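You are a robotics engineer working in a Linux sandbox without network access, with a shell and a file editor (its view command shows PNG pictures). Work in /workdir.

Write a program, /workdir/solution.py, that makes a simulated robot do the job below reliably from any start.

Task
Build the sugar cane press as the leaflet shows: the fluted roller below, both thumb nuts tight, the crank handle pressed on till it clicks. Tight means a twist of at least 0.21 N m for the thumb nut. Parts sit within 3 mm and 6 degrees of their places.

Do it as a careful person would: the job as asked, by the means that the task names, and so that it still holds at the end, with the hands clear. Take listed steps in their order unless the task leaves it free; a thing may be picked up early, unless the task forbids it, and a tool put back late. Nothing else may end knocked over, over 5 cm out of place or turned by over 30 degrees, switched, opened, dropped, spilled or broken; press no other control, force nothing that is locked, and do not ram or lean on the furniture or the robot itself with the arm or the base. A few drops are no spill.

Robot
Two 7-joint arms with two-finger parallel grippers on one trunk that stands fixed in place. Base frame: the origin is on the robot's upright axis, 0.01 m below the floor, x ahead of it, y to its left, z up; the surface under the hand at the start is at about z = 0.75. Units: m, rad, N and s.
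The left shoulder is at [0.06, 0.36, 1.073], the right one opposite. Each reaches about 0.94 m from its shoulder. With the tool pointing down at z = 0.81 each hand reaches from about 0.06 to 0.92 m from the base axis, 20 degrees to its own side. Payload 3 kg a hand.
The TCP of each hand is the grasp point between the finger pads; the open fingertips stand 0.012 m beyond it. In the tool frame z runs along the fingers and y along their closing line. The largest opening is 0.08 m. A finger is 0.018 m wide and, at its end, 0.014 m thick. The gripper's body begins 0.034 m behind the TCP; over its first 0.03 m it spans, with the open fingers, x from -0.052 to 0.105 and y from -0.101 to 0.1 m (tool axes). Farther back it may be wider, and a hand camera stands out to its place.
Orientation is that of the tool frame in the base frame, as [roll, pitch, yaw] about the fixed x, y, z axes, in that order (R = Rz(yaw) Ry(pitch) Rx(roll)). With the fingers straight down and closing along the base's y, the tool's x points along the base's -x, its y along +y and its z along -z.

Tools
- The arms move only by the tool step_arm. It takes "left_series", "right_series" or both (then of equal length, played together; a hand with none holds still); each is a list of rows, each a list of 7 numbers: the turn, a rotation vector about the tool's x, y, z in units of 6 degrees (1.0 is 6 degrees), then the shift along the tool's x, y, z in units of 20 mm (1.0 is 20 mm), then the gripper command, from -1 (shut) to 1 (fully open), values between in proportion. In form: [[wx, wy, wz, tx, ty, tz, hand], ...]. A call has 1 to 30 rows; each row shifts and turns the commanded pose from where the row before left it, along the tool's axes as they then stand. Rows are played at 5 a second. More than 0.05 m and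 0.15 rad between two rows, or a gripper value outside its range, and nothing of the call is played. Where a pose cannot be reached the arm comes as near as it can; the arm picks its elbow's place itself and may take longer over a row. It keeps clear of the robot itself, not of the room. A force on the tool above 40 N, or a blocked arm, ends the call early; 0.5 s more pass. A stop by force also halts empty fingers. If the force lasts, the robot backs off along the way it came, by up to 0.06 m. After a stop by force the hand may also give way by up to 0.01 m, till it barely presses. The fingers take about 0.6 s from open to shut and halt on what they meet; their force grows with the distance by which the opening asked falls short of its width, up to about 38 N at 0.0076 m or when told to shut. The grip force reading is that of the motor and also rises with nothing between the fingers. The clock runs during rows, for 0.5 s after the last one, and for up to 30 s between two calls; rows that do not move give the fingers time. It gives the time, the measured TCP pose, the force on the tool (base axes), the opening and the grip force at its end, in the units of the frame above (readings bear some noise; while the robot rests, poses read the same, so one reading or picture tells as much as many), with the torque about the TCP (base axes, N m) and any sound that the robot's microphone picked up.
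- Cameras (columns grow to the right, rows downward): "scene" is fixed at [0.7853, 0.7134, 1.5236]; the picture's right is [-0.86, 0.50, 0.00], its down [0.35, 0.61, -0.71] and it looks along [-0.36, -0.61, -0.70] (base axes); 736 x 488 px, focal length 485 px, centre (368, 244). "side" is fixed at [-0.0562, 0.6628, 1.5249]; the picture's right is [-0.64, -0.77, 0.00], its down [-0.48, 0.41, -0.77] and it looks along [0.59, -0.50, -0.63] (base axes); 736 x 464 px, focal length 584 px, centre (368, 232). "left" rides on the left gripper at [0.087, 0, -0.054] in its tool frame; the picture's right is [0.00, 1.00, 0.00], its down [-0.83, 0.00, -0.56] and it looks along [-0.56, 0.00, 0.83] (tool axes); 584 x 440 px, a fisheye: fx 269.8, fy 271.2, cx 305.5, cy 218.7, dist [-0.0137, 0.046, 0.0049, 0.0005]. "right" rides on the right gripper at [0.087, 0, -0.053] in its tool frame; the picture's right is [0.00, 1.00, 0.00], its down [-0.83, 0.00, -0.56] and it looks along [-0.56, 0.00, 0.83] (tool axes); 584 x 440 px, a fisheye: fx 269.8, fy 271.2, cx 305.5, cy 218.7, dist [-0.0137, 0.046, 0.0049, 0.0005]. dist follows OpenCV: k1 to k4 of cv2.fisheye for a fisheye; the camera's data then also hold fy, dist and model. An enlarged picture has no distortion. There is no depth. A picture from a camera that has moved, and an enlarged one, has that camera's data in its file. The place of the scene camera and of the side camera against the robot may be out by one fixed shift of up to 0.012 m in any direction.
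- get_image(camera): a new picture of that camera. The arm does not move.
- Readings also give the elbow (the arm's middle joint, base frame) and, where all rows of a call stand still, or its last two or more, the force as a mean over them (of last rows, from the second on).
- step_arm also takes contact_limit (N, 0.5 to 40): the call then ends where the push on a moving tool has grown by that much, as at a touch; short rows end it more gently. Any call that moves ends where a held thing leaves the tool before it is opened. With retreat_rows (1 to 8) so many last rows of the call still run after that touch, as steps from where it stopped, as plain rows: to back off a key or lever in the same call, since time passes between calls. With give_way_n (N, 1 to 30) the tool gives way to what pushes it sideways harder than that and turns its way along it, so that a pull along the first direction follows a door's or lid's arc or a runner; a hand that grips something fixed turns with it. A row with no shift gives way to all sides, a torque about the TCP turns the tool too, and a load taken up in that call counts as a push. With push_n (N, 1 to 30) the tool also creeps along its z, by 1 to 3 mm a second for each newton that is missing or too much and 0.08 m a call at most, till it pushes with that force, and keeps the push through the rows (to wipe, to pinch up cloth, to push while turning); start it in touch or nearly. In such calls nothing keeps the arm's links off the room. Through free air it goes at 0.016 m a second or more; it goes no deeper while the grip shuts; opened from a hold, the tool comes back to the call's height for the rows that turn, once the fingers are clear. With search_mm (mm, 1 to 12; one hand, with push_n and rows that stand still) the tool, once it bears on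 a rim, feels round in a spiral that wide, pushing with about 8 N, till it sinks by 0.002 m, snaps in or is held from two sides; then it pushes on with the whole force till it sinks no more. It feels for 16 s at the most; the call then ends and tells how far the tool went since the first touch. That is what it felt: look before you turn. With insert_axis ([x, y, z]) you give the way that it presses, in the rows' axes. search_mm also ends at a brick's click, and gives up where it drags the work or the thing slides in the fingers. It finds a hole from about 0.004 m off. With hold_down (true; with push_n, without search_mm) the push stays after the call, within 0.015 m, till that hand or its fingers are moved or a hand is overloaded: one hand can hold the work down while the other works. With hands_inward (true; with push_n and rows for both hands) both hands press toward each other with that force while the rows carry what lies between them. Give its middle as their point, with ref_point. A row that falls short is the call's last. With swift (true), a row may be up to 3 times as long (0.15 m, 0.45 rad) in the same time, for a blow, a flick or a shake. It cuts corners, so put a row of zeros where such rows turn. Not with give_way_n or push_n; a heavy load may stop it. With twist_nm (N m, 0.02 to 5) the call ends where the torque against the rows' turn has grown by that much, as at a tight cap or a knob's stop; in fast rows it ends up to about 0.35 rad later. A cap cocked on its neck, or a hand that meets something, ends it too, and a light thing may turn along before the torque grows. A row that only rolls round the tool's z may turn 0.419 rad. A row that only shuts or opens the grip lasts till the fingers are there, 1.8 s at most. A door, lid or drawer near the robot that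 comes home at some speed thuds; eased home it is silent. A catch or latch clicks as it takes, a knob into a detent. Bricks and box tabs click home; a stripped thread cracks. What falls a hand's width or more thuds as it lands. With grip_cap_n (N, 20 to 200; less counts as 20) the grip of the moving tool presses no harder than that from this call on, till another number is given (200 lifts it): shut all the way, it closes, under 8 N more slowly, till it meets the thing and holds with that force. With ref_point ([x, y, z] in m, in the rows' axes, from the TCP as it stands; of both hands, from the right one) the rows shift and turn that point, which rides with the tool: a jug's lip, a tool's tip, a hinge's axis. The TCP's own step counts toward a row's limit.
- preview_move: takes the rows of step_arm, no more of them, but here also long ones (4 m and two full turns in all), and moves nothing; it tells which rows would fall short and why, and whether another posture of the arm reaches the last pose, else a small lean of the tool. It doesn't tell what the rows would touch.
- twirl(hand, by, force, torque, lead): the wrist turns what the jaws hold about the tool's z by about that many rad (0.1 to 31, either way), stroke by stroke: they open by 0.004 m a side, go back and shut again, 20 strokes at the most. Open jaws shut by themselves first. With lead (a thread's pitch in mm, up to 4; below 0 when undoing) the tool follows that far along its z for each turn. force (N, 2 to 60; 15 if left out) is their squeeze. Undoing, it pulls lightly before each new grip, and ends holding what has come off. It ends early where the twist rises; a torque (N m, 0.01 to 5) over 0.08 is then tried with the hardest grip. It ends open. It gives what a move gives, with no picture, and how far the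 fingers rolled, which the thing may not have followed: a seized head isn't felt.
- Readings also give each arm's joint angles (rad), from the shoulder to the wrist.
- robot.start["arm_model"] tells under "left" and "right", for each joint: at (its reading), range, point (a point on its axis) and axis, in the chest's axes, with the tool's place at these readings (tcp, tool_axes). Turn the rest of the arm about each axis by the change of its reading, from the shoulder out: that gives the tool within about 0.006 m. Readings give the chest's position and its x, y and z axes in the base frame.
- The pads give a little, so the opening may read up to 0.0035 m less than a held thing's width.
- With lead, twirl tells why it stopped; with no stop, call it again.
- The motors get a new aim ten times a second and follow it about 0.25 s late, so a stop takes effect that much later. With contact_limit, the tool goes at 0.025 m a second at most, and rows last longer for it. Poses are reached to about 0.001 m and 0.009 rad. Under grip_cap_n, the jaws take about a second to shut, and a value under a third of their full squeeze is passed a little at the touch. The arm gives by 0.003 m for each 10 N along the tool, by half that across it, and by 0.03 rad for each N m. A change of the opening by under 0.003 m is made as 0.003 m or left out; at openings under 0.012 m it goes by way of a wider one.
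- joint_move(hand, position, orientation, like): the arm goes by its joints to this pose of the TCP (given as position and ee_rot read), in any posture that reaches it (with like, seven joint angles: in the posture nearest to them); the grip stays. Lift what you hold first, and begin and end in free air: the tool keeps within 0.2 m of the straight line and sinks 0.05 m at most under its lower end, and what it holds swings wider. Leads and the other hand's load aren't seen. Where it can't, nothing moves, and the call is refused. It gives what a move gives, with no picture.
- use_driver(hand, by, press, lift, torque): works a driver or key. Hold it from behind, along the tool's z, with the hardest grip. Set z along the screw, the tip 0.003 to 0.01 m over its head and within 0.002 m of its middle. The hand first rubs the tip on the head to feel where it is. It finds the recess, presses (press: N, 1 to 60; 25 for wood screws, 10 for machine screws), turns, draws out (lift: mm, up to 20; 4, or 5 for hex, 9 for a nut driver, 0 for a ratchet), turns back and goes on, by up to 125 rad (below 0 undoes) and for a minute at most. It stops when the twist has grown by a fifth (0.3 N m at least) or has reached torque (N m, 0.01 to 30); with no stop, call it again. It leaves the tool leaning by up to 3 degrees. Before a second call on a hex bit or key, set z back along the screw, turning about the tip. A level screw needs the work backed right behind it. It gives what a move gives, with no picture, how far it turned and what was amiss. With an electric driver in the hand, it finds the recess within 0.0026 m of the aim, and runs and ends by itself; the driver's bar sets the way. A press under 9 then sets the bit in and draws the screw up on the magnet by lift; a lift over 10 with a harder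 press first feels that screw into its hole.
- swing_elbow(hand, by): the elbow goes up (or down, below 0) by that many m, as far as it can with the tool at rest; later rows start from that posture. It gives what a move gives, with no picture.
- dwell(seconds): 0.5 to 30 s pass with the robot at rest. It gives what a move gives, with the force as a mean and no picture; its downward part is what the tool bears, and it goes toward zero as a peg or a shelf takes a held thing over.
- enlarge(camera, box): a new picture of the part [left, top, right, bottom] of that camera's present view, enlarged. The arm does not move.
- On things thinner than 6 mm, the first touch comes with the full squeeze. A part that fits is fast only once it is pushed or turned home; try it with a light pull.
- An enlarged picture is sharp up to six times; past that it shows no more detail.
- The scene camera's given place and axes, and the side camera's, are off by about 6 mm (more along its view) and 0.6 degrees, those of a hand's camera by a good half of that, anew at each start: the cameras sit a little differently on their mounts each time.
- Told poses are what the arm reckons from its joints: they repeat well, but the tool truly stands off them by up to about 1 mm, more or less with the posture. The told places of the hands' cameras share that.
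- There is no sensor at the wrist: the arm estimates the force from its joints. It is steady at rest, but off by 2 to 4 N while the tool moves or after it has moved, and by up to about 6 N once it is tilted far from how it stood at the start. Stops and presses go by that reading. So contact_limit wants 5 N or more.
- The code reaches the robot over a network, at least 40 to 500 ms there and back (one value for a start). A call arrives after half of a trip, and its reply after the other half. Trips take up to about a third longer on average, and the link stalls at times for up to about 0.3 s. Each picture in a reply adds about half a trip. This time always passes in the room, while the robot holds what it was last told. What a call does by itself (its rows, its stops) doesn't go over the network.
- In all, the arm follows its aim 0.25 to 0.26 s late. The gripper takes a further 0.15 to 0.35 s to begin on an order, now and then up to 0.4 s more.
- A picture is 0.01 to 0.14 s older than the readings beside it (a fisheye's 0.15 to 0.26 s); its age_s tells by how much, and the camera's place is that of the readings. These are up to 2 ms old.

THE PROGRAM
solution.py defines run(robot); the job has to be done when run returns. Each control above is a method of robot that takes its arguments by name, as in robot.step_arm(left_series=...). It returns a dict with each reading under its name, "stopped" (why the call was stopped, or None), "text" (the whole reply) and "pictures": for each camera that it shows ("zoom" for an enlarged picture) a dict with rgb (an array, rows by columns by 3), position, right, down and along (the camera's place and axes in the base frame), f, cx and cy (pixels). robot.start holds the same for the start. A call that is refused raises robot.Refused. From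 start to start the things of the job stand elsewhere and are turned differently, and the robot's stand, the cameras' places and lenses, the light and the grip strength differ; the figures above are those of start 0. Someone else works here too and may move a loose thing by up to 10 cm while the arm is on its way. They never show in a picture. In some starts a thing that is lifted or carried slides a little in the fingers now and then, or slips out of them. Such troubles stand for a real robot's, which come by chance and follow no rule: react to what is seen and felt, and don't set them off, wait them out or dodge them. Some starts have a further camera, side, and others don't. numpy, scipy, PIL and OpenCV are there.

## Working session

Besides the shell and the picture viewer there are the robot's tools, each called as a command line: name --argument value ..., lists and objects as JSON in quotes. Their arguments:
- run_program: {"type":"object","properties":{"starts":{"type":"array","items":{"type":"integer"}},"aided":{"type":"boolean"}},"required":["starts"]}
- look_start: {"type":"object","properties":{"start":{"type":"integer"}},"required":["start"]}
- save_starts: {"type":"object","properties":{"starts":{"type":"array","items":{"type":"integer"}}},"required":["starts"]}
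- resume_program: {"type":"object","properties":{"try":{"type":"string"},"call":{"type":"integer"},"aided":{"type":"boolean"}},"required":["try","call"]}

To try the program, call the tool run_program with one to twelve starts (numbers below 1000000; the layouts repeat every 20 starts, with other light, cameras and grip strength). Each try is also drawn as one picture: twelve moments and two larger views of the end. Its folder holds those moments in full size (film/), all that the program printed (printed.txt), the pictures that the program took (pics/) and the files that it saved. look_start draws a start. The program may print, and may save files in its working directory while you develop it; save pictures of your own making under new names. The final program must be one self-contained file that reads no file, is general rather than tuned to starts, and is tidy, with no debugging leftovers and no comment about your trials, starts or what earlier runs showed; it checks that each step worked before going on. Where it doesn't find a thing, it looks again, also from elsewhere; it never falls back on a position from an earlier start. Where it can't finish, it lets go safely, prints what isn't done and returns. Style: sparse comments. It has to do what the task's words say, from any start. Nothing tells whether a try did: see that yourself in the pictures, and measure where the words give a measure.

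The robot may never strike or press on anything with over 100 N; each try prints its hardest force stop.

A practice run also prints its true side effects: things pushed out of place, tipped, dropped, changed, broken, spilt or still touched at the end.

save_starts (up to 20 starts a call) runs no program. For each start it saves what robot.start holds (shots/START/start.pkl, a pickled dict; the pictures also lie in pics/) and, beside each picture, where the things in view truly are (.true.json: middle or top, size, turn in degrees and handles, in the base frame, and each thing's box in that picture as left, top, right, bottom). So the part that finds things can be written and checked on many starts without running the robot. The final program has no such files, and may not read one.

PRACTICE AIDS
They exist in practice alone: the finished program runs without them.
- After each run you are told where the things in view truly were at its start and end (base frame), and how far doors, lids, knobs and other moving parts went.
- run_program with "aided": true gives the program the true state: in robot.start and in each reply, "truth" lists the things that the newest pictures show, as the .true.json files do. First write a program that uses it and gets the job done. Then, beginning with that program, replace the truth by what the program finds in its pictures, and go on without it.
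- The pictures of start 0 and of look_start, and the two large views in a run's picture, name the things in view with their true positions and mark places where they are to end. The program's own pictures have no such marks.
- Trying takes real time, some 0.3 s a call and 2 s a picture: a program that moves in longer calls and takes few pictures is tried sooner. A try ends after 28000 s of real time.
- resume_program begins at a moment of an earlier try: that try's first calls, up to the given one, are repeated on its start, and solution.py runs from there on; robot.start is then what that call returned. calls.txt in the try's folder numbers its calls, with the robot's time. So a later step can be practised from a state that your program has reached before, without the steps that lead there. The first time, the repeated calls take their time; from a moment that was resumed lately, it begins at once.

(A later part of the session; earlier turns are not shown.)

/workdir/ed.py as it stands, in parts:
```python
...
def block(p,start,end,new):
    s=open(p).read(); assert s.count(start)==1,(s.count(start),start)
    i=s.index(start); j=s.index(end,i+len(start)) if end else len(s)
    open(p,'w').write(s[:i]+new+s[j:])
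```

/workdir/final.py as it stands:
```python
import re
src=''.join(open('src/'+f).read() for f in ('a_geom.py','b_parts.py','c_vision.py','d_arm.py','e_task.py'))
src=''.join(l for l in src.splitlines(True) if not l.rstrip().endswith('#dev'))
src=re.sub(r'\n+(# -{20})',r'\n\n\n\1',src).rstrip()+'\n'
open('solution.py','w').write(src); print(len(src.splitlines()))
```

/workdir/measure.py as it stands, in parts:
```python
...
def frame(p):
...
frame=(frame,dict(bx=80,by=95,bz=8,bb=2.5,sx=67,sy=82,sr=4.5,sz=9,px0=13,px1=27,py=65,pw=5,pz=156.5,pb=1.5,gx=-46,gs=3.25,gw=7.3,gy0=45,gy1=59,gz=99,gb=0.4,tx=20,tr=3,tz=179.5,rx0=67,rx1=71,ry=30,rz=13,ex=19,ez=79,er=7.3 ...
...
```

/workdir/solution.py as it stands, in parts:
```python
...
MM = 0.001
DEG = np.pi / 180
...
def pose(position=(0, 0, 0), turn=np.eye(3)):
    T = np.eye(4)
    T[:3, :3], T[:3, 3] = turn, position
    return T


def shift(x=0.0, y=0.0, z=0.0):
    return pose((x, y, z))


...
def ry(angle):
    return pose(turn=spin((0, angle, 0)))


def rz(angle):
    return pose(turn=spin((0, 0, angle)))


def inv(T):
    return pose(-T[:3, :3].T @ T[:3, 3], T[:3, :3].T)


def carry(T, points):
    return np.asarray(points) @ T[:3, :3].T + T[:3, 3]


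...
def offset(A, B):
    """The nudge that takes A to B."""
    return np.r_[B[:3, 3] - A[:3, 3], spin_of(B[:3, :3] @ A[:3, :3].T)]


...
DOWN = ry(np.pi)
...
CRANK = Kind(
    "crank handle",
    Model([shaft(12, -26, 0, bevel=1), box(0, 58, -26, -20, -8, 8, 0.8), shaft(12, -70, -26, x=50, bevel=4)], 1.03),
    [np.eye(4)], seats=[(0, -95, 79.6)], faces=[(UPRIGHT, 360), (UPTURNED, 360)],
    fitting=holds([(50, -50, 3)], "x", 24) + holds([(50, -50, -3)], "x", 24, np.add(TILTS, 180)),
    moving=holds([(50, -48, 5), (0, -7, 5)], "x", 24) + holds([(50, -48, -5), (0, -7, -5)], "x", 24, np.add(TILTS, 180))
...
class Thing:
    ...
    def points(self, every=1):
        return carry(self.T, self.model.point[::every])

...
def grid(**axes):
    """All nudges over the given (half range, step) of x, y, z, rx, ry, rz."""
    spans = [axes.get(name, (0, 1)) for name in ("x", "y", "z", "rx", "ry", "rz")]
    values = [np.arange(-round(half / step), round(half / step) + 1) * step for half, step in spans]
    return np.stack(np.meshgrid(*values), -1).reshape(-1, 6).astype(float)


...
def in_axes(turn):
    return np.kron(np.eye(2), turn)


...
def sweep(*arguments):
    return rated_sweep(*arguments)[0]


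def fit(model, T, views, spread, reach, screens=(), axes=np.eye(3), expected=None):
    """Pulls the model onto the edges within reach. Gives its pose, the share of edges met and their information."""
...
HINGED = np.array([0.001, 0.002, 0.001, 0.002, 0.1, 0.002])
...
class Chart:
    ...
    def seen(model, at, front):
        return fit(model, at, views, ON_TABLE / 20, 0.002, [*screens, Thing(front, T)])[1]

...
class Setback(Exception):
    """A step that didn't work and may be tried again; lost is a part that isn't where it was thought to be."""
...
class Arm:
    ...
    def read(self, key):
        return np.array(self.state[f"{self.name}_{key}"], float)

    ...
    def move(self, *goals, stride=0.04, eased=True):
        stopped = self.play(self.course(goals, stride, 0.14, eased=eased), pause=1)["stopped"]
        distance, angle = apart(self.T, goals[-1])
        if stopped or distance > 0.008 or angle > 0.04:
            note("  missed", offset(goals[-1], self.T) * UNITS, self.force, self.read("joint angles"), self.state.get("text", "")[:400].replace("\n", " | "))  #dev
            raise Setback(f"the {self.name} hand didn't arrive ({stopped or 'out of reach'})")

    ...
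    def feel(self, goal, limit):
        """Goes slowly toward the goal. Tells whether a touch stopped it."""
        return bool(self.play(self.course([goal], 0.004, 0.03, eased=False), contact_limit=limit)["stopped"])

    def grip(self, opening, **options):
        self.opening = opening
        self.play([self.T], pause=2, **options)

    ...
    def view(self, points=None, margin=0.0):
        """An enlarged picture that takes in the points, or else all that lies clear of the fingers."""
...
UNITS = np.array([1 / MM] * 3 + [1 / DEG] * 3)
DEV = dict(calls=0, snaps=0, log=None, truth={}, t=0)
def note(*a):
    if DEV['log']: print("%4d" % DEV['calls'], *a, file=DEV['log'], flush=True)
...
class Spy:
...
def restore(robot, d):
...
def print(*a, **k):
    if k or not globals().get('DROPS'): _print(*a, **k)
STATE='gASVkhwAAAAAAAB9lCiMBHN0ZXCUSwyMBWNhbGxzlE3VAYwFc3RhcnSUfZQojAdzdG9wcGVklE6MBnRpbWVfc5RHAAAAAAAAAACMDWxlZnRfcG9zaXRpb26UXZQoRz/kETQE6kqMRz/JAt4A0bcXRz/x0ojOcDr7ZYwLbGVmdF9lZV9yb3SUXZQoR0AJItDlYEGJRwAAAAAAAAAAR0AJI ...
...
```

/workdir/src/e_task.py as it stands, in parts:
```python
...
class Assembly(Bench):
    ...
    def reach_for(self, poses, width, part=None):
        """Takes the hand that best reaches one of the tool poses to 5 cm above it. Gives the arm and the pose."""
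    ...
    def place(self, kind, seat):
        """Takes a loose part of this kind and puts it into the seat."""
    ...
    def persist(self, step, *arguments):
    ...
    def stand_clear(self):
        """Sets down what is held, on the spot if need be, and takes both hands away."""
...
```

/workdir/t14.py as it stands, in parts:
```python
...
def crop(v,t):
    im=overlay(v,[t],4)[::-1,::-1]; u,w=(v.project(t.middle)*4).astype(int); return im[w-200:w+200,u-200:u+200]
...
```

```bash
cd /workdir && cat > e1.py <<'EOF'
from ed import *
block('src/e_task.py', "    def hang(self, crank, seat):", "    def place(self", '''    def crank_angle(self, arm, crank):
        """How far the crank is turned from straight down toward the front, or None if it isn't seen."""
        views, axes, screens = [arm.view(crank.points(5), 0.025)], self.frame.T[:3, :3], self.screens(crank)
        steps = grid(y=(0.003, MM), ry=(40 * DEG, 2 * DEG)) @ in_axes(axes).T
        T = sweep(crank.model, crank.T, views, steps, 0.002, screens, crank.T[:3, 3])
        T, score, _ = fit(crank.model, T, views, HINGED, 0.003, screens, axes)
        note("  hung", round(score, 2), offset(crank.T, T) * UNITS)  #dev
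        return offset(crank.T, T)[3:] @ axes[:, 1] if score > 0.35 else None

    def hang(self, crank, seat):
        """Brings the crank's handle straight down between the closing fingers, and a little past if it rolls back."""
        hub = self.frame.T @ seat
        crank.T = hub @ ry(90 * DEG)
        poses = [hub @ shift(0, -0.055, -0.047) @ rz(90 * DEG) @ ry(-tilt * DEG) @ DOWN for tilt in (22, 30, 38)]
        poses += [hub @ shift(0, -0.06, -0.047) @ rz(-90 * DEG) @ ry(tilt * DEG) @ DOWN for tilt in (38, 45)]
        arm, T = self.reach_for(poses, 0.08)
        crank.T = arm.frame @ seat @ ry(90 * DEG)
        for _ in range(5):
            arm.feel(T, 9)
            for opening in (0.06, 0.042, 0.025, 0.04):
                arm.grip(opening)
            note("  hang", carry(inv(arm.frame), arm.T[:3, 3]) / MM)  #dev
            angle = self.crank_angle(arm, crank)
            if angle is None or abs(angle) < 2.5 * DEG:
                break
            T = pose(np.sign(angle) * 1.5 * MM * self.frame.T[:3, 0]) @ T
        arm.opening = 0.08
        arm.move(arm.T @ shift(z=-0.06))
        angle = self.crank_angle(arm, crank)
        if angle is None or abs(angle) > 5 * DEG:
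            raise Setback("the crank handle doesn't hang straight down")

''')
EOF
PYTHONPATH=. python3 e1.py; cat > x_exp.py <<'EOF'
def run(robot):
    DEV.update(log=open('log.txt', 'w'), calls=0)
    robot = Spy(robot); job = restore(robot, pickle.loads(base64.b64decode(STATE)))
    job.persist(job.hang, job.built[-1], CRANK.seats[0]); job.stand_clear(); DEV['log'].close(); print(open('log.txt').read())
EOF
python3 mk.py 12 061_start407 12 && cat x_exp.py >> solution.py && python3 -c "import solution" && sed -n 458,463p runs/061_start407/calls.txt
```

```text
resume at call 469
458 1293.6 s step_arm
459 1295.2 s step_arm
460 1296.9 s step_arm
461 1297.0 s preview_move
462 1299.9 s step_arm
463 1303.1 s step_arm
```

resume_program --try "061_start407" --call 460

```text
start 407: the program ran to its end; ended at 1318 s after 13 calls; force stops 0; side effects: none; picture: runs/064_start407/film.png
truly, at the start (base frame, m): juice pan middle [0.379, 0.14, 0.753], turned 35.0 degrees; fluted roller middle [0.505, -0.412, 0.77], turned 173.0 degrees; smooth roller middle [0.589, -0.395, 0.77], turned 177.0 degrees; tall block middle [0.376, -0.126, 0.765], turned 64.0 degrees; short block middle [0.381, -0.212, 0.75], turned -133.0 degrees; tall block middle [0.598, 0.033, 0.765], turned 16.0 degrees; short block middle [0.391, -0.023, 0.75], turned 9.0 degrees; top bridge middle [0.57, 0.121, 0.752], turned 178.0 degrees; feed plate middle [0.555, 0.228, 0.795], turned -103.0 degrees; thumb nut middle [0.652, -0.141, 0.749], turned 157.0 degrees; thumb nut middle [0.406, -0.512, 0.749], turned -163.0 degrees; crank handle middle [0.363, -0.426, 0.751], turned 20.0 degrees; plate rest middle [0.555, 0.228, 0.751], turned -103.0 degrees; cane press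 leaflet middle [0.791, 0.002, 0.871], turned -85.0 degrees; roller rest middle [0.547, -0.394, 0.745], turned -91.0 degrees
truly, at the end (base frame, m): juice pan middle [0.523, -0.126, 0.761], turned 94.0 degrees; fluted roller middle [0.524, -0.143, 0.818], turned -176.0 degrees; smooth roller middle [0.523, -0.126, 0.871], turned -176.0 degrees; tall block middle [0.519, -0.061, 0.845], turned -86.0 degrees; short block middle [0.519, -0.061, 0.883], turned -87.0 degrees; tall block middle [0.527, -0.19, 0.845], turned -87.0 degrees; short block middle [0.527, -0.19, 0.883], turned -86.0 degrees; top bridge middle [0.523, -0.126, 0.909], turned -87.0 degrees; feed plate middle [0.477, -0.128, 0.845], turned -86.0 degrees; thumb nut middle [0.539, -0.06, 0.914], turned -98.0 degrees; thumb nut middle [0.507, -0.192, 0.914], turned -18.0 degrees; crank handle middle [0.53, -0.255, 0.793], turned -177.0 degrees
 477   hang [   0.4  -150.5    32.65]
 478   hung 0.96 [ 0.4   1.42 -0.34 -0.11  2.04  0.01]
 480   hung 0.93 [ 0.35  1.27 -0.59 -0.16  2.04  0.03]
```

```bash
cd /workdir && rm -rf src_v13 && cp -r src src_v13 && python3 final.py && cp solution.py solution_v13.py && python3 -c "import solution" && echo "long lines: $(awk 'length>120' solution.py | wc -l)"; grep -n "#dev\|note(\|snap(\|DEV\|dump(\|chaos\|open(\|pickle" solution.py; python3 - <<'EOF'
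import ast,builtins,re
s=open('/workdir/solution.py').read(); t=ast.parse(s)
defs=[n.name for n in ast.walk(t) if isinstance(n,(ast.FunctionDef,ast.ClassDef))]+[x.id for n in t.body if isinstance(n,ast.Assign) for y in n.targets for x in ast.walk(y) if isinstance(x,ast.Name)]
print('unused:',[d for d in defs if len(re.findall(r'\b'+d+r'\b',s))<2])
known={n.id for n in ast.walk(t) if isinstance(n,ast.Name) and isinstance(n.ctx,ast.Store)}|{a.arg for a in ast.walk(t) if isinstance(a,ast.arg)}|set(defs)|set(dir(builtins))|{(a.asname or a.name) for a in ast.walk(t) if isinstance(a,ast.alias)}|{h.name for h in ast.walk(t) if isinstance(h,ast.ExceptHandler)}
print('undefined:',{n.id for n in ast.walk(t) if isinstance(n,ast.Name)}-known)
EOF
head -16 solution.py; cat chk.py
```

```text
2054
long lines: 0
unused: []
undefined: set()
"""Builds the sugar cane press in the leaflet's order, guided by edge models of its parts."""
import contextlib
import dataclasses
import functools
import heapq
import itertools

import cv2
import numpy as np
from scipy.ndimage import maximum_filter1d
from scipy.optimize import least_squares
from scipy.spatial.transform import Rotation

MM = 0.001
DEG = np.pi / 180

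import sys,re,numpy as np
# reads 'START: truly, at the end' lines from stdin; prints each part's offset from its seat in mm
W={'juice pan':[(0,0,22)],'fluted roller':[(0,-17.5,79.3)],'smooth roller':[(0,0,132.3)],'tall block':[(0,65,106),(0,-65,106)],
'short block':[(0,65,144.4),(0,-65,144.4)],'top bridge':[(0,0,170)],'feed plate':[(-46,0,106)],'thumb nut':[(20,65,175),(-20,-65,175)],'crank handle':[(0,-129.7,54)]}
for line in sys.stdin:
    P=[(m[0].strip(),np.array(eval(m[1]))*1000,float(m[2])) for m in re.findall(r'([a-z ]+?) middle (\[.*?\]), turned (-?[\d.]+)',line)]
    if not P: continue
    fix=[p for n,p,_ in P if n in('thumb nut','tall block','short block','top bridge')]
    c=np.mean(fix,0); c[2]=np.mean([p[2]-W[n][0][2] for n,p,_ in P if n in W])
    nuts=sorted([p for n,p,_ in P if n=='thumb nut'],key=lambda p:p[1]); d=nuts[1]-nuts[0]
    a=np.arctan2(d[1],d[0])-np.arctan2(130,40); R=np.array([[np.cos(a),np.sin(a),0],[-np.sin(a),np.cos(a),0],[0,0,1]])
    out=[]
    for n,p,t in P:
        if n not in W: continue
        q=R@(p-c); e=min((q-w for w in W[n]),key=np.linalg.norm)
        out.append('%s %.1f'%(n.split()[0][:5],np.linalg.norm(e))+('' if n in('thumb nut',) else '/%d'%abs((t-np.degrees(a)+45)%90-45)))
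    print(line.split(':')[0],' '.join(out))
```

run_program --starts '[340,341,342,343,344,345,346,347,348,349]'

```text
start 340: the program ran to its end; ended at 1289 s after 493 calls; force stops 0; side effects: none; picture: runs/065_start340/film.png
truly, at the start (base frame, m): juice pan middle [0.348, 0.279, 0.764], turned 4.0 degrees; fluted roller middle [0.557, -0.274, 0.781], turned -180.0 degrees; smooth roller middle [0.639, -0.247, 0.781], turned -177.0 degrees; tall block middle [0.331, 0.085, 0.776], turned -156.0 degrees; short block middle [0.356, 0.153, 0.761], turned 25.0 degrees; tall block middle [0.438, 0.405, 0.776], turned 157.0 degrees; short block middle [0.528, 0.49, 0.761], turned 61.0 degrees; top bridge middle [0.559, 0.25, 0.763], turned 171.0 degrees; feed plate middle [0.539, 0.38, 0.806], turned -105.0 degrees; thumb nut middle [0.428, -0.368, 0.76], turned -51.0 degrees; thumb nut middle [0.545, -0.143, 0.76], turned -168.0 degrees; crank handle middle [0.415, -0.225, 0.762], turned 25.0 degrees; plate rest middle [0.539, 0.38, 0.762], turned -105.0 degrees; cane press leaflet middle [0.826, -0.058, 0.882], turned -84.0 degrees; roller rest middle [0.597, -0.252, 0.756], turned -84.0 degrees
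truly, at the end (base frame, m): juice pan middle [0.513, 0.008, 0.772], turned 95.0 degrees; fluted roller middle [0.515, -0.012, 0.829], turned -176.0 degrees; smooth roller middle [0.513, 0.006, 0.882], turned 4.0 degrees; tall block middle [0.508, 0.072, 0.856], turned -86.0 degrees; short block middle [0.519, -0.059, 0.894], turned -85.0 degrees; tall block middle [0.518, -0.059, 0.856], turned -86.0 degrees; short block middle [0.508, 0.071, 0.894], turned 94.0 degrees; top bridge middle [0.514, 0.006, 0.92], turned -86.0 degrees; feed plate middle [0.467, 0.003, 0.856], turned -86.0 degrees; thumb nut middle [0.498, -0.06, 0.925], turned 86.0 degrees; thumb nut middle [0.528, 0.073, 0.925], turned -171.0 degrees; crank handle middle [0.523, -0.123, 0.804], turned -177.0 degrees
Trying again: the right hand didn't arrive (stopped in row 13 (right hand): the held thing left the tool; the commanded pose is now the measured one).
Trying again: the right hand didn't arrive (stopped in row 4 (right hand): the held thing left the tool; the commanded pose is now the measured one).
The press is built.

start 341: the program ran to its end; ended at 1337 s after 487 calls; force stops 0; side effects: none; picture: runs/065_start341/film.png
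truly, at the start (base frame, m): juice pan middle [0.428, 0.194, 0.745], turned -123.0 degrees; fluted roller middle [0.44, -0.473, 0.763], turned 173.0 degrees; smooth roller middle [0.524, -0.456, 0.763], turned 177.0 degrees; tall block middle [0.496, -0.034, 0.758], turned 161.0 degrees; short block middle [0.393, -0.152, 0.743], turned 20.0 degrees; tall block middle [0.348, 0.053, 0.758], turned 178.0 degrees; short block middle [0.428, -0.023, 0.743], turned -120.0 degrees; top bridge middle [0.651, -0.082, 0.744], turned -77.0 degrees; feed plate middle [0.681, 0.129, 0.787], turned -118.0 degrees; thumb nut middle [0.42, -0.094, 0.741], turned 167.0 degrees; thumb nut middle [0.372, -0.267, 0.741], turned -144.0 degrees; crank handle middle [0.308, -0.542, 0.743], turned -23.0 degrees; cane press leaflet middle [0.818, -0.248, 0.864], turned -90.0 degrees; plate rest middle [0.681, 0.129, 0.743], turned -118.0 degrees; roller rest middle [0.482, -0.456, 0.738], turned -90.0 degrees
truly, at the end (base frame, m): juice pan middle [0.522, -0.217, 0.753], turned 85.0 degrees; fluted roller middle [0.52, -0.235, 0.811], turned 175.0 degrees; smooth roller middle [0.522, -0.216, 0.864], turned -5.0 degrees; tall block middle [0.527, -0.152, 0.838], turned 85.0 degrees; short block middle [0.516, -0.282, 0.876], turned 85.0 degrees; tall block middle [0.516, -0.281, 0.838], turned 85.0 degrees; short block middle [0.527, -0.152, 0.876], turned -95.0 degrees; top bridge middle [0.522, -0.217, 0.902], turned -95.0 degrees; feed plate middle [0.476, -0.212, 0.838], turned 85.0 degrees; thumb nut middle [0.547, -0.154, 0.907], turned 159.0 degrees; thumb nut middle [0.496, -0.28, 0.907], turned -95.0 degrees; crank handle middle [0.51, -0.346, 0.786], turned 175.0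 degrees
Trying again: the right hand didn't arrive (stopped in row 17 (right hand): the held thing left the tool; the commanded pose is now the measured one).
Trying again: the left hand didn't arrive (stopped in row 4 (left hand): the held thing left the tool; the commanded pose is now the measured one).
The press is built.

start 342: the program ran to its end; ended at 1366 s after 481 calls; force stops 0; side effects: none; picture: runs/065_start342/film.png
truly, at the start (base frame, m): juice pan middle [0.366, 0.317, 0.754], turned -178.0 degrees; fluted roller middle [0.548, -0.32, 0.772], turned 149.0 degrees; smooth roller middle [0.631, -0.339, 0.772], turned 152.0 degrees; tall block middle [0.33, -0.142, 0.767], turned -152.0 degrees; short block middle [0.312, 0.197, 0.752], turned -113.0 degrees; tall block middle [0.558, 0.046, 0.767], turned -125.0 degrees; short block middle [0.462, 0.067, 0.752], turned -12.0 degrees; top bridge middle [0.439, 0.154, 0.753], turned 22.0 degrees; feed plate middle [0.57, 0.231, 0.796], turned -101.0 degrees; thumb nut middle [0.614, -0.084, 0.75], turned -37.0 degrees; thumb nut middle [0.347, -0.038, 0.75], turned -59.0 degrees; crank handle middle [0.395, -0.334, 0.752], turned -16.0 degrees; plate rest middle [0.57, 0.231, 0.752], turned -101.0 degrees; cane press leaflet middle [0.807, -0.041, 0.873], turned -84.0 degrees; roller rest middle [0.593, -0.322, 0.747], turned -115.0 degrees
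truly, at the end (base frame, m): juice pan middle [0.487, -0.101, 0.762], turned 95.0 degrees; fluted roller middle [0.489, -0.118, 0.82], turned -176.0 degrees; smooth roller middle [0.488, -0.101, 0.873], turned 4.0 degrees; tall block middle [0.483, -0.036, 0.847], turned 95.0 degrees; short block middle [0.482, -0.036, 0.885], turned 94.0 degrees; tall block middle [0.493, -0.165, 0.847], turned 94.0 degrees; short block middle [0.493, -0.165, 0.885], turned 95.0 degrees; top bridge middle [0.488, -0.101, 0.911], turned -86.0 degrees; feed plate middle [0.442, -0.104, 0.847], turned -86.0 degrees; thumb nut middle [0.473, -0.167, 0.916], turned 98.0 degrees; thumb nut middle [0.503, -0.034, 0.916], turned -87.0 degrees; crank handle middle [0.498, -0.23, 0.795], turned 175.0 degrees
Trying again: the left hand didn't arrive (stopped in row 25 (left hand): the held thing left the tool; the commanded pose is now the measured one).
The press is built.

start 343: the program ran to its end; ended at 1159 s after 417 calls; force stops 0; side effects: none; picture: runs/065_start343/film.png
truly, at the start (base frame, m): juice pan middle [0.476, 0.138, 0.758], turned 35.0 degrees; fluted roller middle [0.55, -0.503, 0.775], turned 171.0 degrees; smooth roller middle [0.635, -0.49, 0.775], turned 174.0 degrees; tall block middle [0.686, -0.157, 0.77], turned 22.0 degrees; short block middle [0.702, -0.078, 0.755], turned -66.0 degrees; tall block middle [0.538, -0.067, 0.77], turned -168.0 degrees; short block middle [0.476, -0.074, 0.755], turned 49.0 degrees; top bridge middle [0.636, 0.015, 0.757], turned -4.0 degrees; feed plate middle [0.635, 0.182, 0.8], turned -108.0 degrees; thumb nut middle [0.406, -0.086, 0.754], turned -43.0 degrees; thumb nut middle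 [0.389, -0.362, 0.754], turned 80.0 degrees; crank handle middle [0.434, -0.615, 0.756], turned -41.0 degrees; plate rest middle [0.635, 0.182, 0.756], turned -108.0 degrees; roller rest middle [0.593, -0.488, 0.75], turned -93.0 degrees; cane press leaflet middle [0.811, -0.384, 0.876], turned -95.0 degrees
truly, at the end (base frame, m): juice pan middle [0.529, -0.228, 0.766], turned -95.0 degrees; fluted roller middle [0.528, -0.244, 0.823], turned 176.0 degrees; smooth roller middle [0.529, -0.227, 0.876], turned -4.0 degrees; tall block middle [0.525, -0.291, 0.85], turned -94.0 degrees; short block middle [0.534, -0.162, 0.888], turned -94.0 degrees; tall block middle [0.534, -0.162, 0.85], turned 86.0 degrees; short block middle [0.524, -0.292, 0.888], turned -95.0 degrees; top bridge middle [0.53, -0.228, 0.914], turned -94.0 degrees; feed plate middle [0.484, -0.223, 0.85], turned 86.0 degrees; thumb nut middle [0.505, -0.29, 0.919], turned -60.0 degrees; thumb nut middle [0.554, -0.163, 0.919], turned -22.0 degrees; crank handle middle [0.52, -0.355, 0.798], turned 162.0 degrees
The press is built.

start 344: the program ran to its end; ended at 1393 s after 484 calls; force stops 1, the hardest at 40 N; side effects: none; picture: runs/065_start344/film.png
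truly, at the start (base frame, m): juice pan middle [0.37, 0.241, 0.762], turned 83.0 degrees; fluted roller middle [0.495, -0.385, 0.78], turned 172.0 degrees; smooth roller middle [0.579, -0.369, 0.78], turned 175.0 degrees; tall block middle [0.516, 0.17, 0.775], turned -94.0 degrees; short block middle [0.271, 0.001, 0.76], turned 56.0 degrees; tall block middle [0.386, -0.024, 0.775], turned -36.0 degrees; short block middle [0.338, -0.155, 0.76], turned -133.0 degrees; top bridge middle [0.457, 0.062, 0.761], turned 11.0 degrees; feed plate middle [0.501, 0.249, 0.804], turned -66.0 degrees; thumb nut middle [0.617, -0.258, 0.758], turned -167.0 degrees; thumb nut middle [0.387, -0.282, 0.758], turned 81.0 degrees; crank handle middle [0.398, -0.403, 0.76], turned -4.0 degrees; roller rest middle [0.537, -0.368, 0.755], turned -92.0 degrees; cane press leaflet middle [0.799, -0.215, 0.881], turned -86.0 degrees; plate rest middle [0.501, 0.249, 0.76], turned -66.0 degrees
truly, at the end (base frame, m): juice pan middle [0.492, -0.131, 0.77], turned 91.0 degrees; fluted roller middle [0.492, -0.15, 0.828], turned -179.0 degrees; smooth roller middle [0.492, -0.131, 0.881], turned 1.0 degrees; tall block middle [0.493, -0.196, 0.855], turned -90.0 degrees; short block middle [0.493, -0.196, 0.893], turned 90.0 degrees; tall block middle [0.491, -0.066, 0.855], turned 90.0 degrees; short block middle [0.492, -0.066, 0.893], turned -89.0 degrees; top bridge middle [0.492, -0.131, 0.919], turned -89.0 degrees; feed plate middle [0.446, -0.132, 0.855], turned -89.0 degrees; thumb nut middle [0.511, -0.066, 0.924], turned -41.0 degrees; thumb nut middle [0.472, -0.196, 0.924], turned 128.0 degrees; crank handle middle [0.493, -0.261, 0.803], turned 1.0 degrees
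Trying again: the short block isn't where it was seen.
The press is built.

start 345: the program ran to its end; ended at 1147 s after 447 calls; force stops 0; side effects: none; picture: runs/065_start345/film.png
truly, at the start (base frame, m): juice pan middle [0.477, 0.406, 0.759], turned -147.0 degrees; fluted roller middle [0.452, -0.3, 0.776], turned 175.0 degrees; smooth roller middle [0.535, -0.281, 0.776], turned 178.0 degrees; tall block middle [0.377, 0.202, 0.771], turned -32.0 degrees; short block middle [0.617, 0.033, 0.756], turned 8.0 degrees; tall block middle [0.477, 0.099, 0.771], turned 156.0 degrees; short block middle [0.555, 0.206, 0.756], turned 135.0 degrees; top bridge middle [0.366, -0.064, 0.758], turned 89.0 degrees; feed plate middle [0.672, 0.336, 0.801], turned -53.0 degrees; thumb nut middle [0.35, -0.264, 0.755], turned 22.0 degrees; thumb nut middle [0.599, -0.37, 0.755], turned 119.0 degrees; crank handle middle [0.319, -0.394, 0.757], turned 1.0 degrees; plate rest middle [0.672, 0.336, 0.757], turned -53.0 degrees; palm knob middle [0.427, 0.645, 0.762], turned -93.0 degrees; cane press leaflet middle [0.753, -0.175, 0.877], turned -93.0 degrees
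truly, at the end (base frame, m): juice pan middle [0.499, -0.05, 0.767], turned 87.0 degrees; fluted roller middle [0.497, -0.068, 0.824], turned 177.0 degrees; smooth roller middle [0.499, -0.05, 0.877], turned 177.0 degrees; tall block middle [0.495, -0.115, 0.851], turned -93.0 degrees; short block middle [0.495, -0.115, 0.889], turned -94.0 degrees; tall block middle [0.502, 0.015, 0.851], turned -93.0 degrees; short block middle [0.502, 0.015, 0.889], turned 87.0 degrees; top bridge middle [0.499, -0.05, 0.915], turned 86.0 degrees; feed plate middle [0.453, -0.047, 0.851], turned -93.0 degrees; thumb nut middle [0.475, -0.114, 0.92], turned -99.0 degrees; thumb nut middle [0.522, 0.014, 0.92], turned 165.0 degrees; crank handle middle [0.492, -0.179, 0.799], turned -3.0 degrees
The press is built.

start 346: the program ran to its end; ended at 1184 s after 441 calls; force stops 0; side effects: none; picture: runs/065_start346/film.png
truly, at the start (base frame, m): juice pan middle [0.392, 0.21, 0.759], turned -106.0 degrees; fluted roller middle [0.397, -0.353, 0.777], turned 170.0 degrees; smooth roller middle [0.482, -0.341, 0.777], turned 173.0 degrees; tall block middle [0.621, -0.221, 0.771], turned -163.0 degrees; short block middle [0.327, 0.33, 0.757], turned -54.0 degrees; tall block middle [0.29, -0.159, 0.771], turned -105.0 degrees; short block middle [0.331, 0.004, 0.757], turned 173.0 degrees; top bridge middle [0.595, 0.039, 0.758], turned -62.0 degrees; feed plate middle [0.653, 0.265, 0.801], turned -104.0 degrees; thumb nut middle [0.605, -0.301, 0.755], turned -135.0 degrees; thumb nut middle [0.436, -0.499, 0.755], turned -77.0 degrees; crank handle middle [0.272, -0.442, 0.757], turned -7.0 degrees; roller rest middle [0.441, -0.338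, 0.752], turned -94.0 degrees; plate rest middle [0.653, 0.265, 0.757], turned -104.0 degrees; cane press leaflet middle [0.786, -0.151, 0.878], turned -90.0 degrees
truly, at the end (base frame, m): juice pan middle [0.471, -0.103, 0.767], turned -92.0 degrees; fluted roller middle [0.469, -0.122, 0.825], turned 178.0 degrees; smooth roller middle [0.47, -0.104, 0.878], turned -2.0 degrees; tall block middle [0.473, -0.039, 0.851], turned -92.0 degrees; short block middle [0.473, -0.038, 0.89], turned -93.0 degrees; tall block middle [0.468, -0.169, 0.851], turned -92.0 degrees; short block middle [0.467, -0.169, 0.89], turned 88.0 degrees; top bridge middle [0.47, -0.104, 0.915], turned -93.0 degrees; feed plate middle [0.424, -0.102, 0.852], turned 87.0 degrees; thumb nut middle [0.493, -0.04, 0.92], turned 5.0 degrees; thumb nut middle [0.447, -0.168, 0.92], turned 74.0 degrees; crank handle middle [0.464, -0.234, 0.8], turned 177.0 degrees
Trying again: the left hand didn't arrive (out of reach).
The press is built.

start 347: the program ran to its end; ended at 1133 s after 411 calls; force stops 0; side effects: none; picture: runs/065_start347/film.png
truly, at the start (base frame, m): juice pan middle [0.379, 0.14, 0.753], turned 35.0 degrees; fluted roller middle [0.505, -0.412, 0.77], turned 173.0 degrees; smooth roller middle [0.589, -0.395, 0.77], turned 177.0 degrees; tall block middle [0.376, -0.126, 0.765], turned 64.0 degrees; short block middle [0.381, -0.212, 0.75], turned -133.0 degrees; tall block middle [0.598, 0.033, 0.765], turned 16.0 degrees; short block middle [0.391, -0.023, 0.75], turned 9.0 degrees; top bridge middle [0.57, 0.121, 0.752], turned 178.0 degrees; feed plate middle [0.555, 0.228, 0.795], turned -103.0 degrees; thumb nut middle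 [0.652, -0.141, 0.749], turned 157.0 degrees; thumb nut middle [0.406, -0.512, 0.749], turned -163.0 degrees; crank handle middle [0.363, -0.426, 0.751], turned 20.0 degrees; cane press leaflet middle [0.791, 0.002, 0.871], turned -85.0 degrees; plate rest middle [0.555, 0.228, 0.751], turned -103.0 degrees; roller rest middle [0.547, -0.395, 0.745], turned -91.0 degrees
truly, at the end (base frame, m): juice pan middle [0.523, -0.126, 0.761], turned 94.0 degrees; fluted roller middle [0.524, -0.144, 0.818], turned -176.0 degrees; smooth roller middle [0.523, -0.126, 0.871], turned -177.0 degrees; tall block middle [0.519, -0.061, 0.845], turned -86.0 degrees; short block middle [0.519, -0.061, 0.883], turned 93.0 degrees; tall block middle [0.527, -0.191, 0.845], turned -87.0 degrees; short block middle [0.527, -0.19, 0.883], turned -87.0 degrees; top bridge middle [0.523, -0.126, 0.909], turned -86.0 degrees; feed plate middle [0.477, -0.129, 0.845], turned -86.0 degrees; thumb nut middle [0.507, -0.192, 0.914], turned -155.0 degrees; thumb nut middle [0.539, -0.06, 0.914], turned -10.0 degrees; crank handle middle [0.531, -0.255, 0.793], turned 5.0 degrees
The press is built.

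start 348: the program ran to its end; ended at 1209 s after 427 calls; force stops 0; side effects: none; picture: runs/065_start348/film.png
truly, at the start (base frame, m): juice pan middle [0.409, -0.016, 0.76], turned -31.0 degrees; fluted roller middle [0.595, -0.415, 0.778], turned -159.0 degrees; smooth roller middle [0.662, -0.361, 0.778], turned -156.0 degrees; tall block middle [0.438, 0.3, 0.773], turned 88.0 degrees; short block middle [0.76, 0.089, 0.758], turned 178.0 degrees; tall block middle [0.437, 0.168, 0.773], turned 175.0 degrees; short block middle [0.706, 0.27, 0.758], turned 48.0 degrees; top bridge middle [0.592, 0.119, 0.759], turned 18.0 degrees; feed plate middle [0.566, 0.272, 0.802], turned -91.0 degrees; thumb nut middle [0.598, -0.223, 0.756], turned -39.0 degrees; thumb nut middle [0.407, -0.451, 0.756], turned 5.0 degrees; crank handle middle [0.421, -0.338, 0.758], turned 31.0 degrees; plate rest middle [0.566, 0.272, 0.758], turned -91.0 degrees; palm knob middle [0.451, 0.573, 0.764], turned -88.0 degrees
truly, at the end (base frame, m): juice pan middle [0.59, -0.112, 0.768], turned -88.0 degrees; fluted roller middle [0.59, -0.129, 0.826], turned -178.0 degrees; smooth roller middle [0.59, -0.111, 0.879], turned 2.0 degrees; tall block middle [0.587, -0.047, 0.853], turned -88.0 degrees; short block middle [0.593, -0.176, 0.891], turned -88.0 degrees; tall block middle [0.593, -0.176, 0.853], turned 92.0 degrees; short block middle [0.587, -0.046, 0.891], turned 92.0 degrees; top bridge middle [0.59, -0.112, 0.917], turned -88.0 degrees; feed plate middle [0.544, -0.113, 0.853], turned -87.0 degrees; thumb nut middle [0.572, -0.177, 0.922], turned 130.0 degrees; thumb nut middle [0.607, -0.046, 0.922], turned 52.0 degrees; crank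 handle middle [0.595, -0.241, 0.801], turned -178.0 degrees
The press is built.

start 349: the program ran to its end; ended at 1522 s after 565 calls; force stops 0; side effects: none; picture: runs/065_start349/film.png
truly, at the start (base frame, m): juice pan middle [0.495, 0.165, 0.748], turned -23.0 degrees; fluted roller middle [0.729, -0.52, 0.765], turned -162.0 degrees; smooth roller middle [0.799, -0.47, 0.765], turned -159.0 degrees; tall block middle [0.678, 0.229, 0.76], turned -178.0 degrees; short block middle [0.558, -0.062, 0.745], turned -53.0 degrees; tall block middle [0.572, 0.039, 0.76], turned 159.0 degrees; short block middle [0.491, -0.114, 0.745], turned 103.0 degrees; top bridge middle [0.759, 0.015, 0.747], turned -17.0 degrees; feed plate middle [0.63, 0.134, 0.79], turned -61.0 degrees; thumb nut middle [0.51, -0.21, 0.744], turned 78.0 degrees; thumb nut middle [0.594, -0.384, 0.744], turned 164.0 degrees; crank handle middle [0.48, -0.588, 0.746], turned 3.0 degrees; plate rest middle [0.63, 0.134, 0.746], turned -61.0 degrees; palm knob middle [0.499, 0.457, 0.751], turned -87.0 degrees
truly, at the end (base frame, m): juice pan middle [0.65, -0.225, 0.756], turned -87.0 degrees; fluted roller middle [0.65, -0.244, 0.813], turned -177.0 degrees; smooth roller middle [0.649, -0.225, 0.866], turned -177.0 degrees; tall block middle [0.653, -0.291, 0.84], turned 93.0 degrees; short block middle [0.653, -0.29, 0.878], turned 93.0 degrees; tall block middle [0.645, -0.161, 0.84], turned -87.0 degrees; short block middle [0.645, -0.16, 0.878], turned 93.0 degrees; top bridge middle [0.65, -0.226, 0.904], turned 93.0 degrees; feed plate middle [0.603, -0.228, 0.84], turned 93.0 degrees; thumb nut middle [0.633, -0.292, 0.909], turned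 134.0 degrees; thumb nut middle [0.665, -0.16, 0.909], turned 165.0 degrees; crank handle middle [0.657, -0.355, 0.788], turned 7.0 degrees
Trying again: the juice pan isn't where it was seen.
Trying again: the right hand didn't arrive (stopped in row 19 (right hand): the held thing left the tool; the commanded pose is now the measured one).
Trying again: the right hand didn't arrive (stopped in row 13 (right hand): the held thing left the tool; the commanded pose is now the measured one).
The press is built.
```

```bash
cd /workdir && cmp solution.py solution_v13.py && echo same && ls runs | grep '^065' && ls runs/065_start344 && cat chk.py && for s in 340 341 342 343 344 345 346 347 348 349; do echo "== $s"; tail -n 25 runs/065_start$s/printed.txt | cut -c1-220; done
```

```text
same
065_start340
065_start341
065_start342
065_start343
065_start344
065_start345
065_start346
065_start347
065_start348
065_start349
calls.txt
film
film.png
pics
printed.txt
solution.py
import sys,re,numpy as np
# reads 'START: truly, at the end' lines from stdin; prints each part's offset from its seat in mm
W={'juice pan':[(0,0,22)],'fluted roller':[(0,-17.5,79.3)],'smooth roller':[(0,0,132.3)],'tall block':[(0,65,106),(0,-65,106)],
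'short block':[(0,65,144.4),(0,-65,144.4)],'top bridge':[(0,0,170)],'feed plate':[(-46,0,106)],'thumb nut':[(20,65,175),(-20,-65,175)],'crank handle':[(0,-129.7,54)]}
for line in sys.stdin:
    P=[(m[0].strip(),np.array(eval(m[1]))*1000,float(m[2])) for m in re.findall(r'([a-z ]+?) middle (\[.*?\]), turned (-?[\d.]+)',line)]
    if not P: continue
    fix=[p for n,p,_ in P if n in('thumb nut','tall block','short block','top bridge')]
    c=np.mean(fix,0); c[2]=np.mean([p[2]-W[n][0][2] for n,p,_ in P if n in W])
    nuts=sorted([p for n,p,_ in P if n=='thumb nut'],key=lambda p:p[1]); d=nuts[1]-nuts[0]
    a=np.arctan2(d[1],d[0])-np.arctan2(130,40); R=np.array([[np.cos(a),np.sin(a),0],[-np.sin(a),np.cos(a),0],[0,0,1]])
    out=[]
    for n,p,t in P:
        if n not in W: continue
        q=R@(p-c); e=min((q-w for w in W[n]),key=np.linalg.norm)
        out.append('%s %.1f'%(n.split()[0][:5],np.linalg.norm(e))+('' if n in('thumb nut',) else '/%d'%abs((t-np.degrees(a)+45)%90-45)))
    print(line.split(':')[0],' '.join(out))
== 340
Trying again: the right hand didn't arrive (stopped in row 13 (right hand): the held thing left the tool; the commanded pose is now the measured one).
Trying again: the right hand didn't arrive (stopped in row 4 (right hand): the held thing left the tool; the commanded pose is now the measured one).
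The press is built.
== 341
Trying again: the right hand didn't arrive (stopped in row 17 (right hand): the held thing left the tool; the commanded pose is now the measured one).
Trying again: the left hand didn't arrive (stopped in row 4 (left hand): the held thing left the tool; the commanded pose is now the measured one).
The press is built.
== 342
Trying again: the left hand didn't arrive (stopped in row 25 (left hand): the held thing left the tool; the commanded pose is now the measured one).
The press is built.
== 343
The press is built.
== 344
Trying again: the short block isn't where it was seen.
The press is built.
== 345
The press is built.
== 346
Trying again: the left hand didn't arrive (out of reach).
The press is built.
== 347
The press is built.
== 348
The press is built.
== 349
Trying again: the juice pan isn't where it was seen.
Trying again: the right hand didn't arrive (stopped in row 19 (right hand): the held thing left the tool; the commanded pose is now the measured one).
Trying again: the right hand didn't arrive (stopped in row 13 (right hand): the held thing left the tool; the commanded pose is now the measured one).
The press is built.
```

View /workdir/runs/065_start343/film.png

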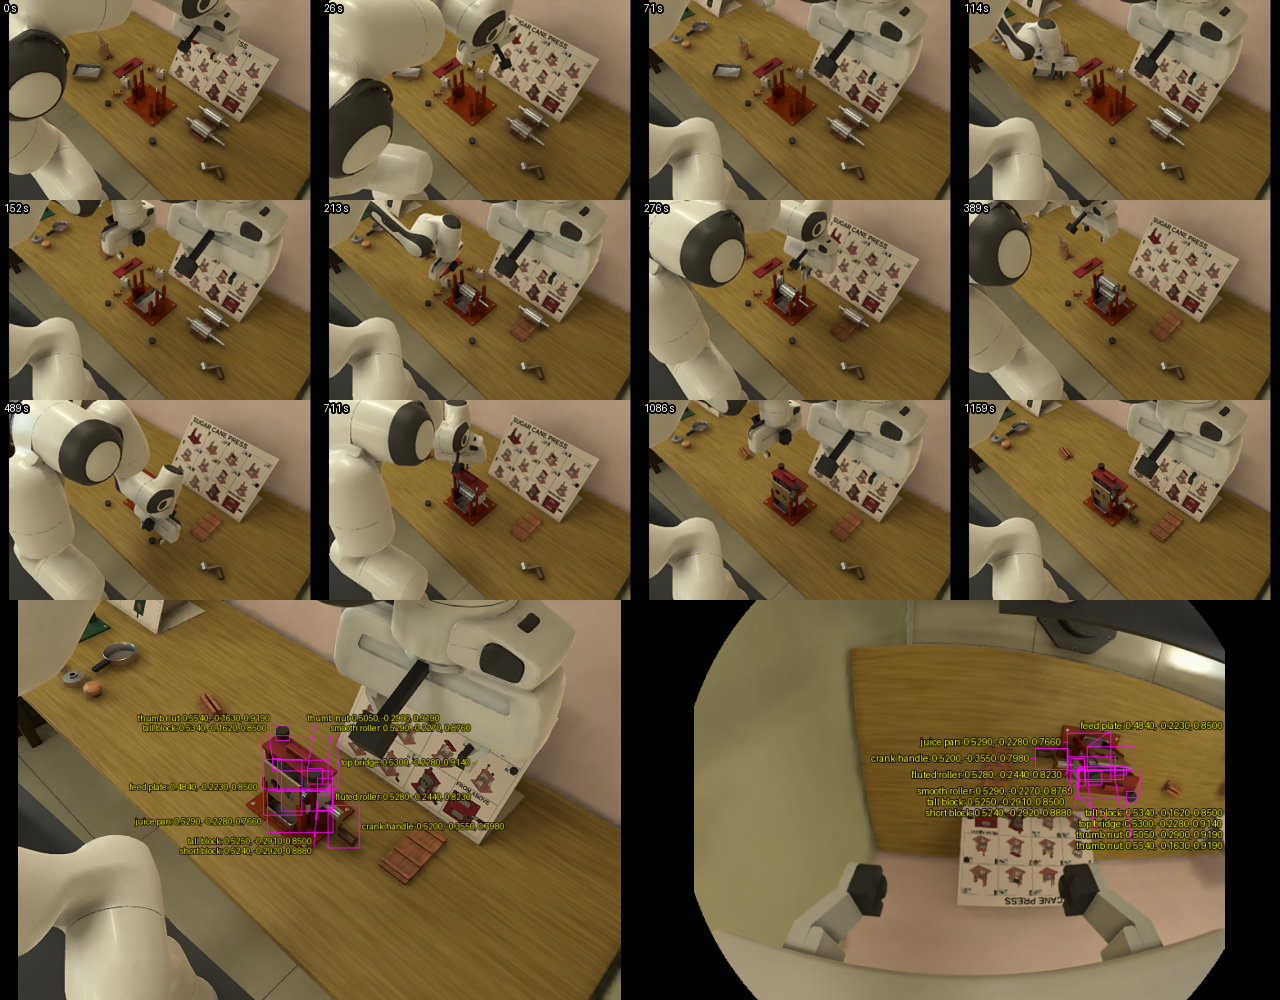

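```bash
cd /workdir && ls runs/065_start340/film && python3 -c "
from PIL import Image
for g,ss in enumerate([(340,341,342),(344,345,346),(347,348,349)]):
    W=Image.new('RGB',(1900,1620))
    for i,s in enumerate(ss):
        im=Image.open(f'runs/065_start{s}/film.png').convert('RGB').crop((0,620,1280,984)).resize((1900,540),Image.LANCZOS)
        W.paste(im,(0,540*i))
    W.save(f'ends065_{g}.png')
"; grep -n -i -E "twirl" runs/065_start340/calls.txt | cut -c1-260 | head -20; grep -n -i -E "force" runs/065_start344/calls.txt | cut -c1-260 | head
```

```text
00_0s.png
01_39s.png
02_68s.png
03_126s.png
04_213s.png
05_267s.png
06_373s.png
07_463s.png
08_643s.png
09_1016s.png
10_1149s.png
11_1289s.png
366:366 769.1 s twirl
368:368 833.9 s twirl
370:370 885.7 s twirl
372:372 901.2 s twirl
406:406 1016.2 s twirl
408:408 1082.2 s twirl
410:410 1134.3 s twirl
412:412 1149.2 s twirl
```

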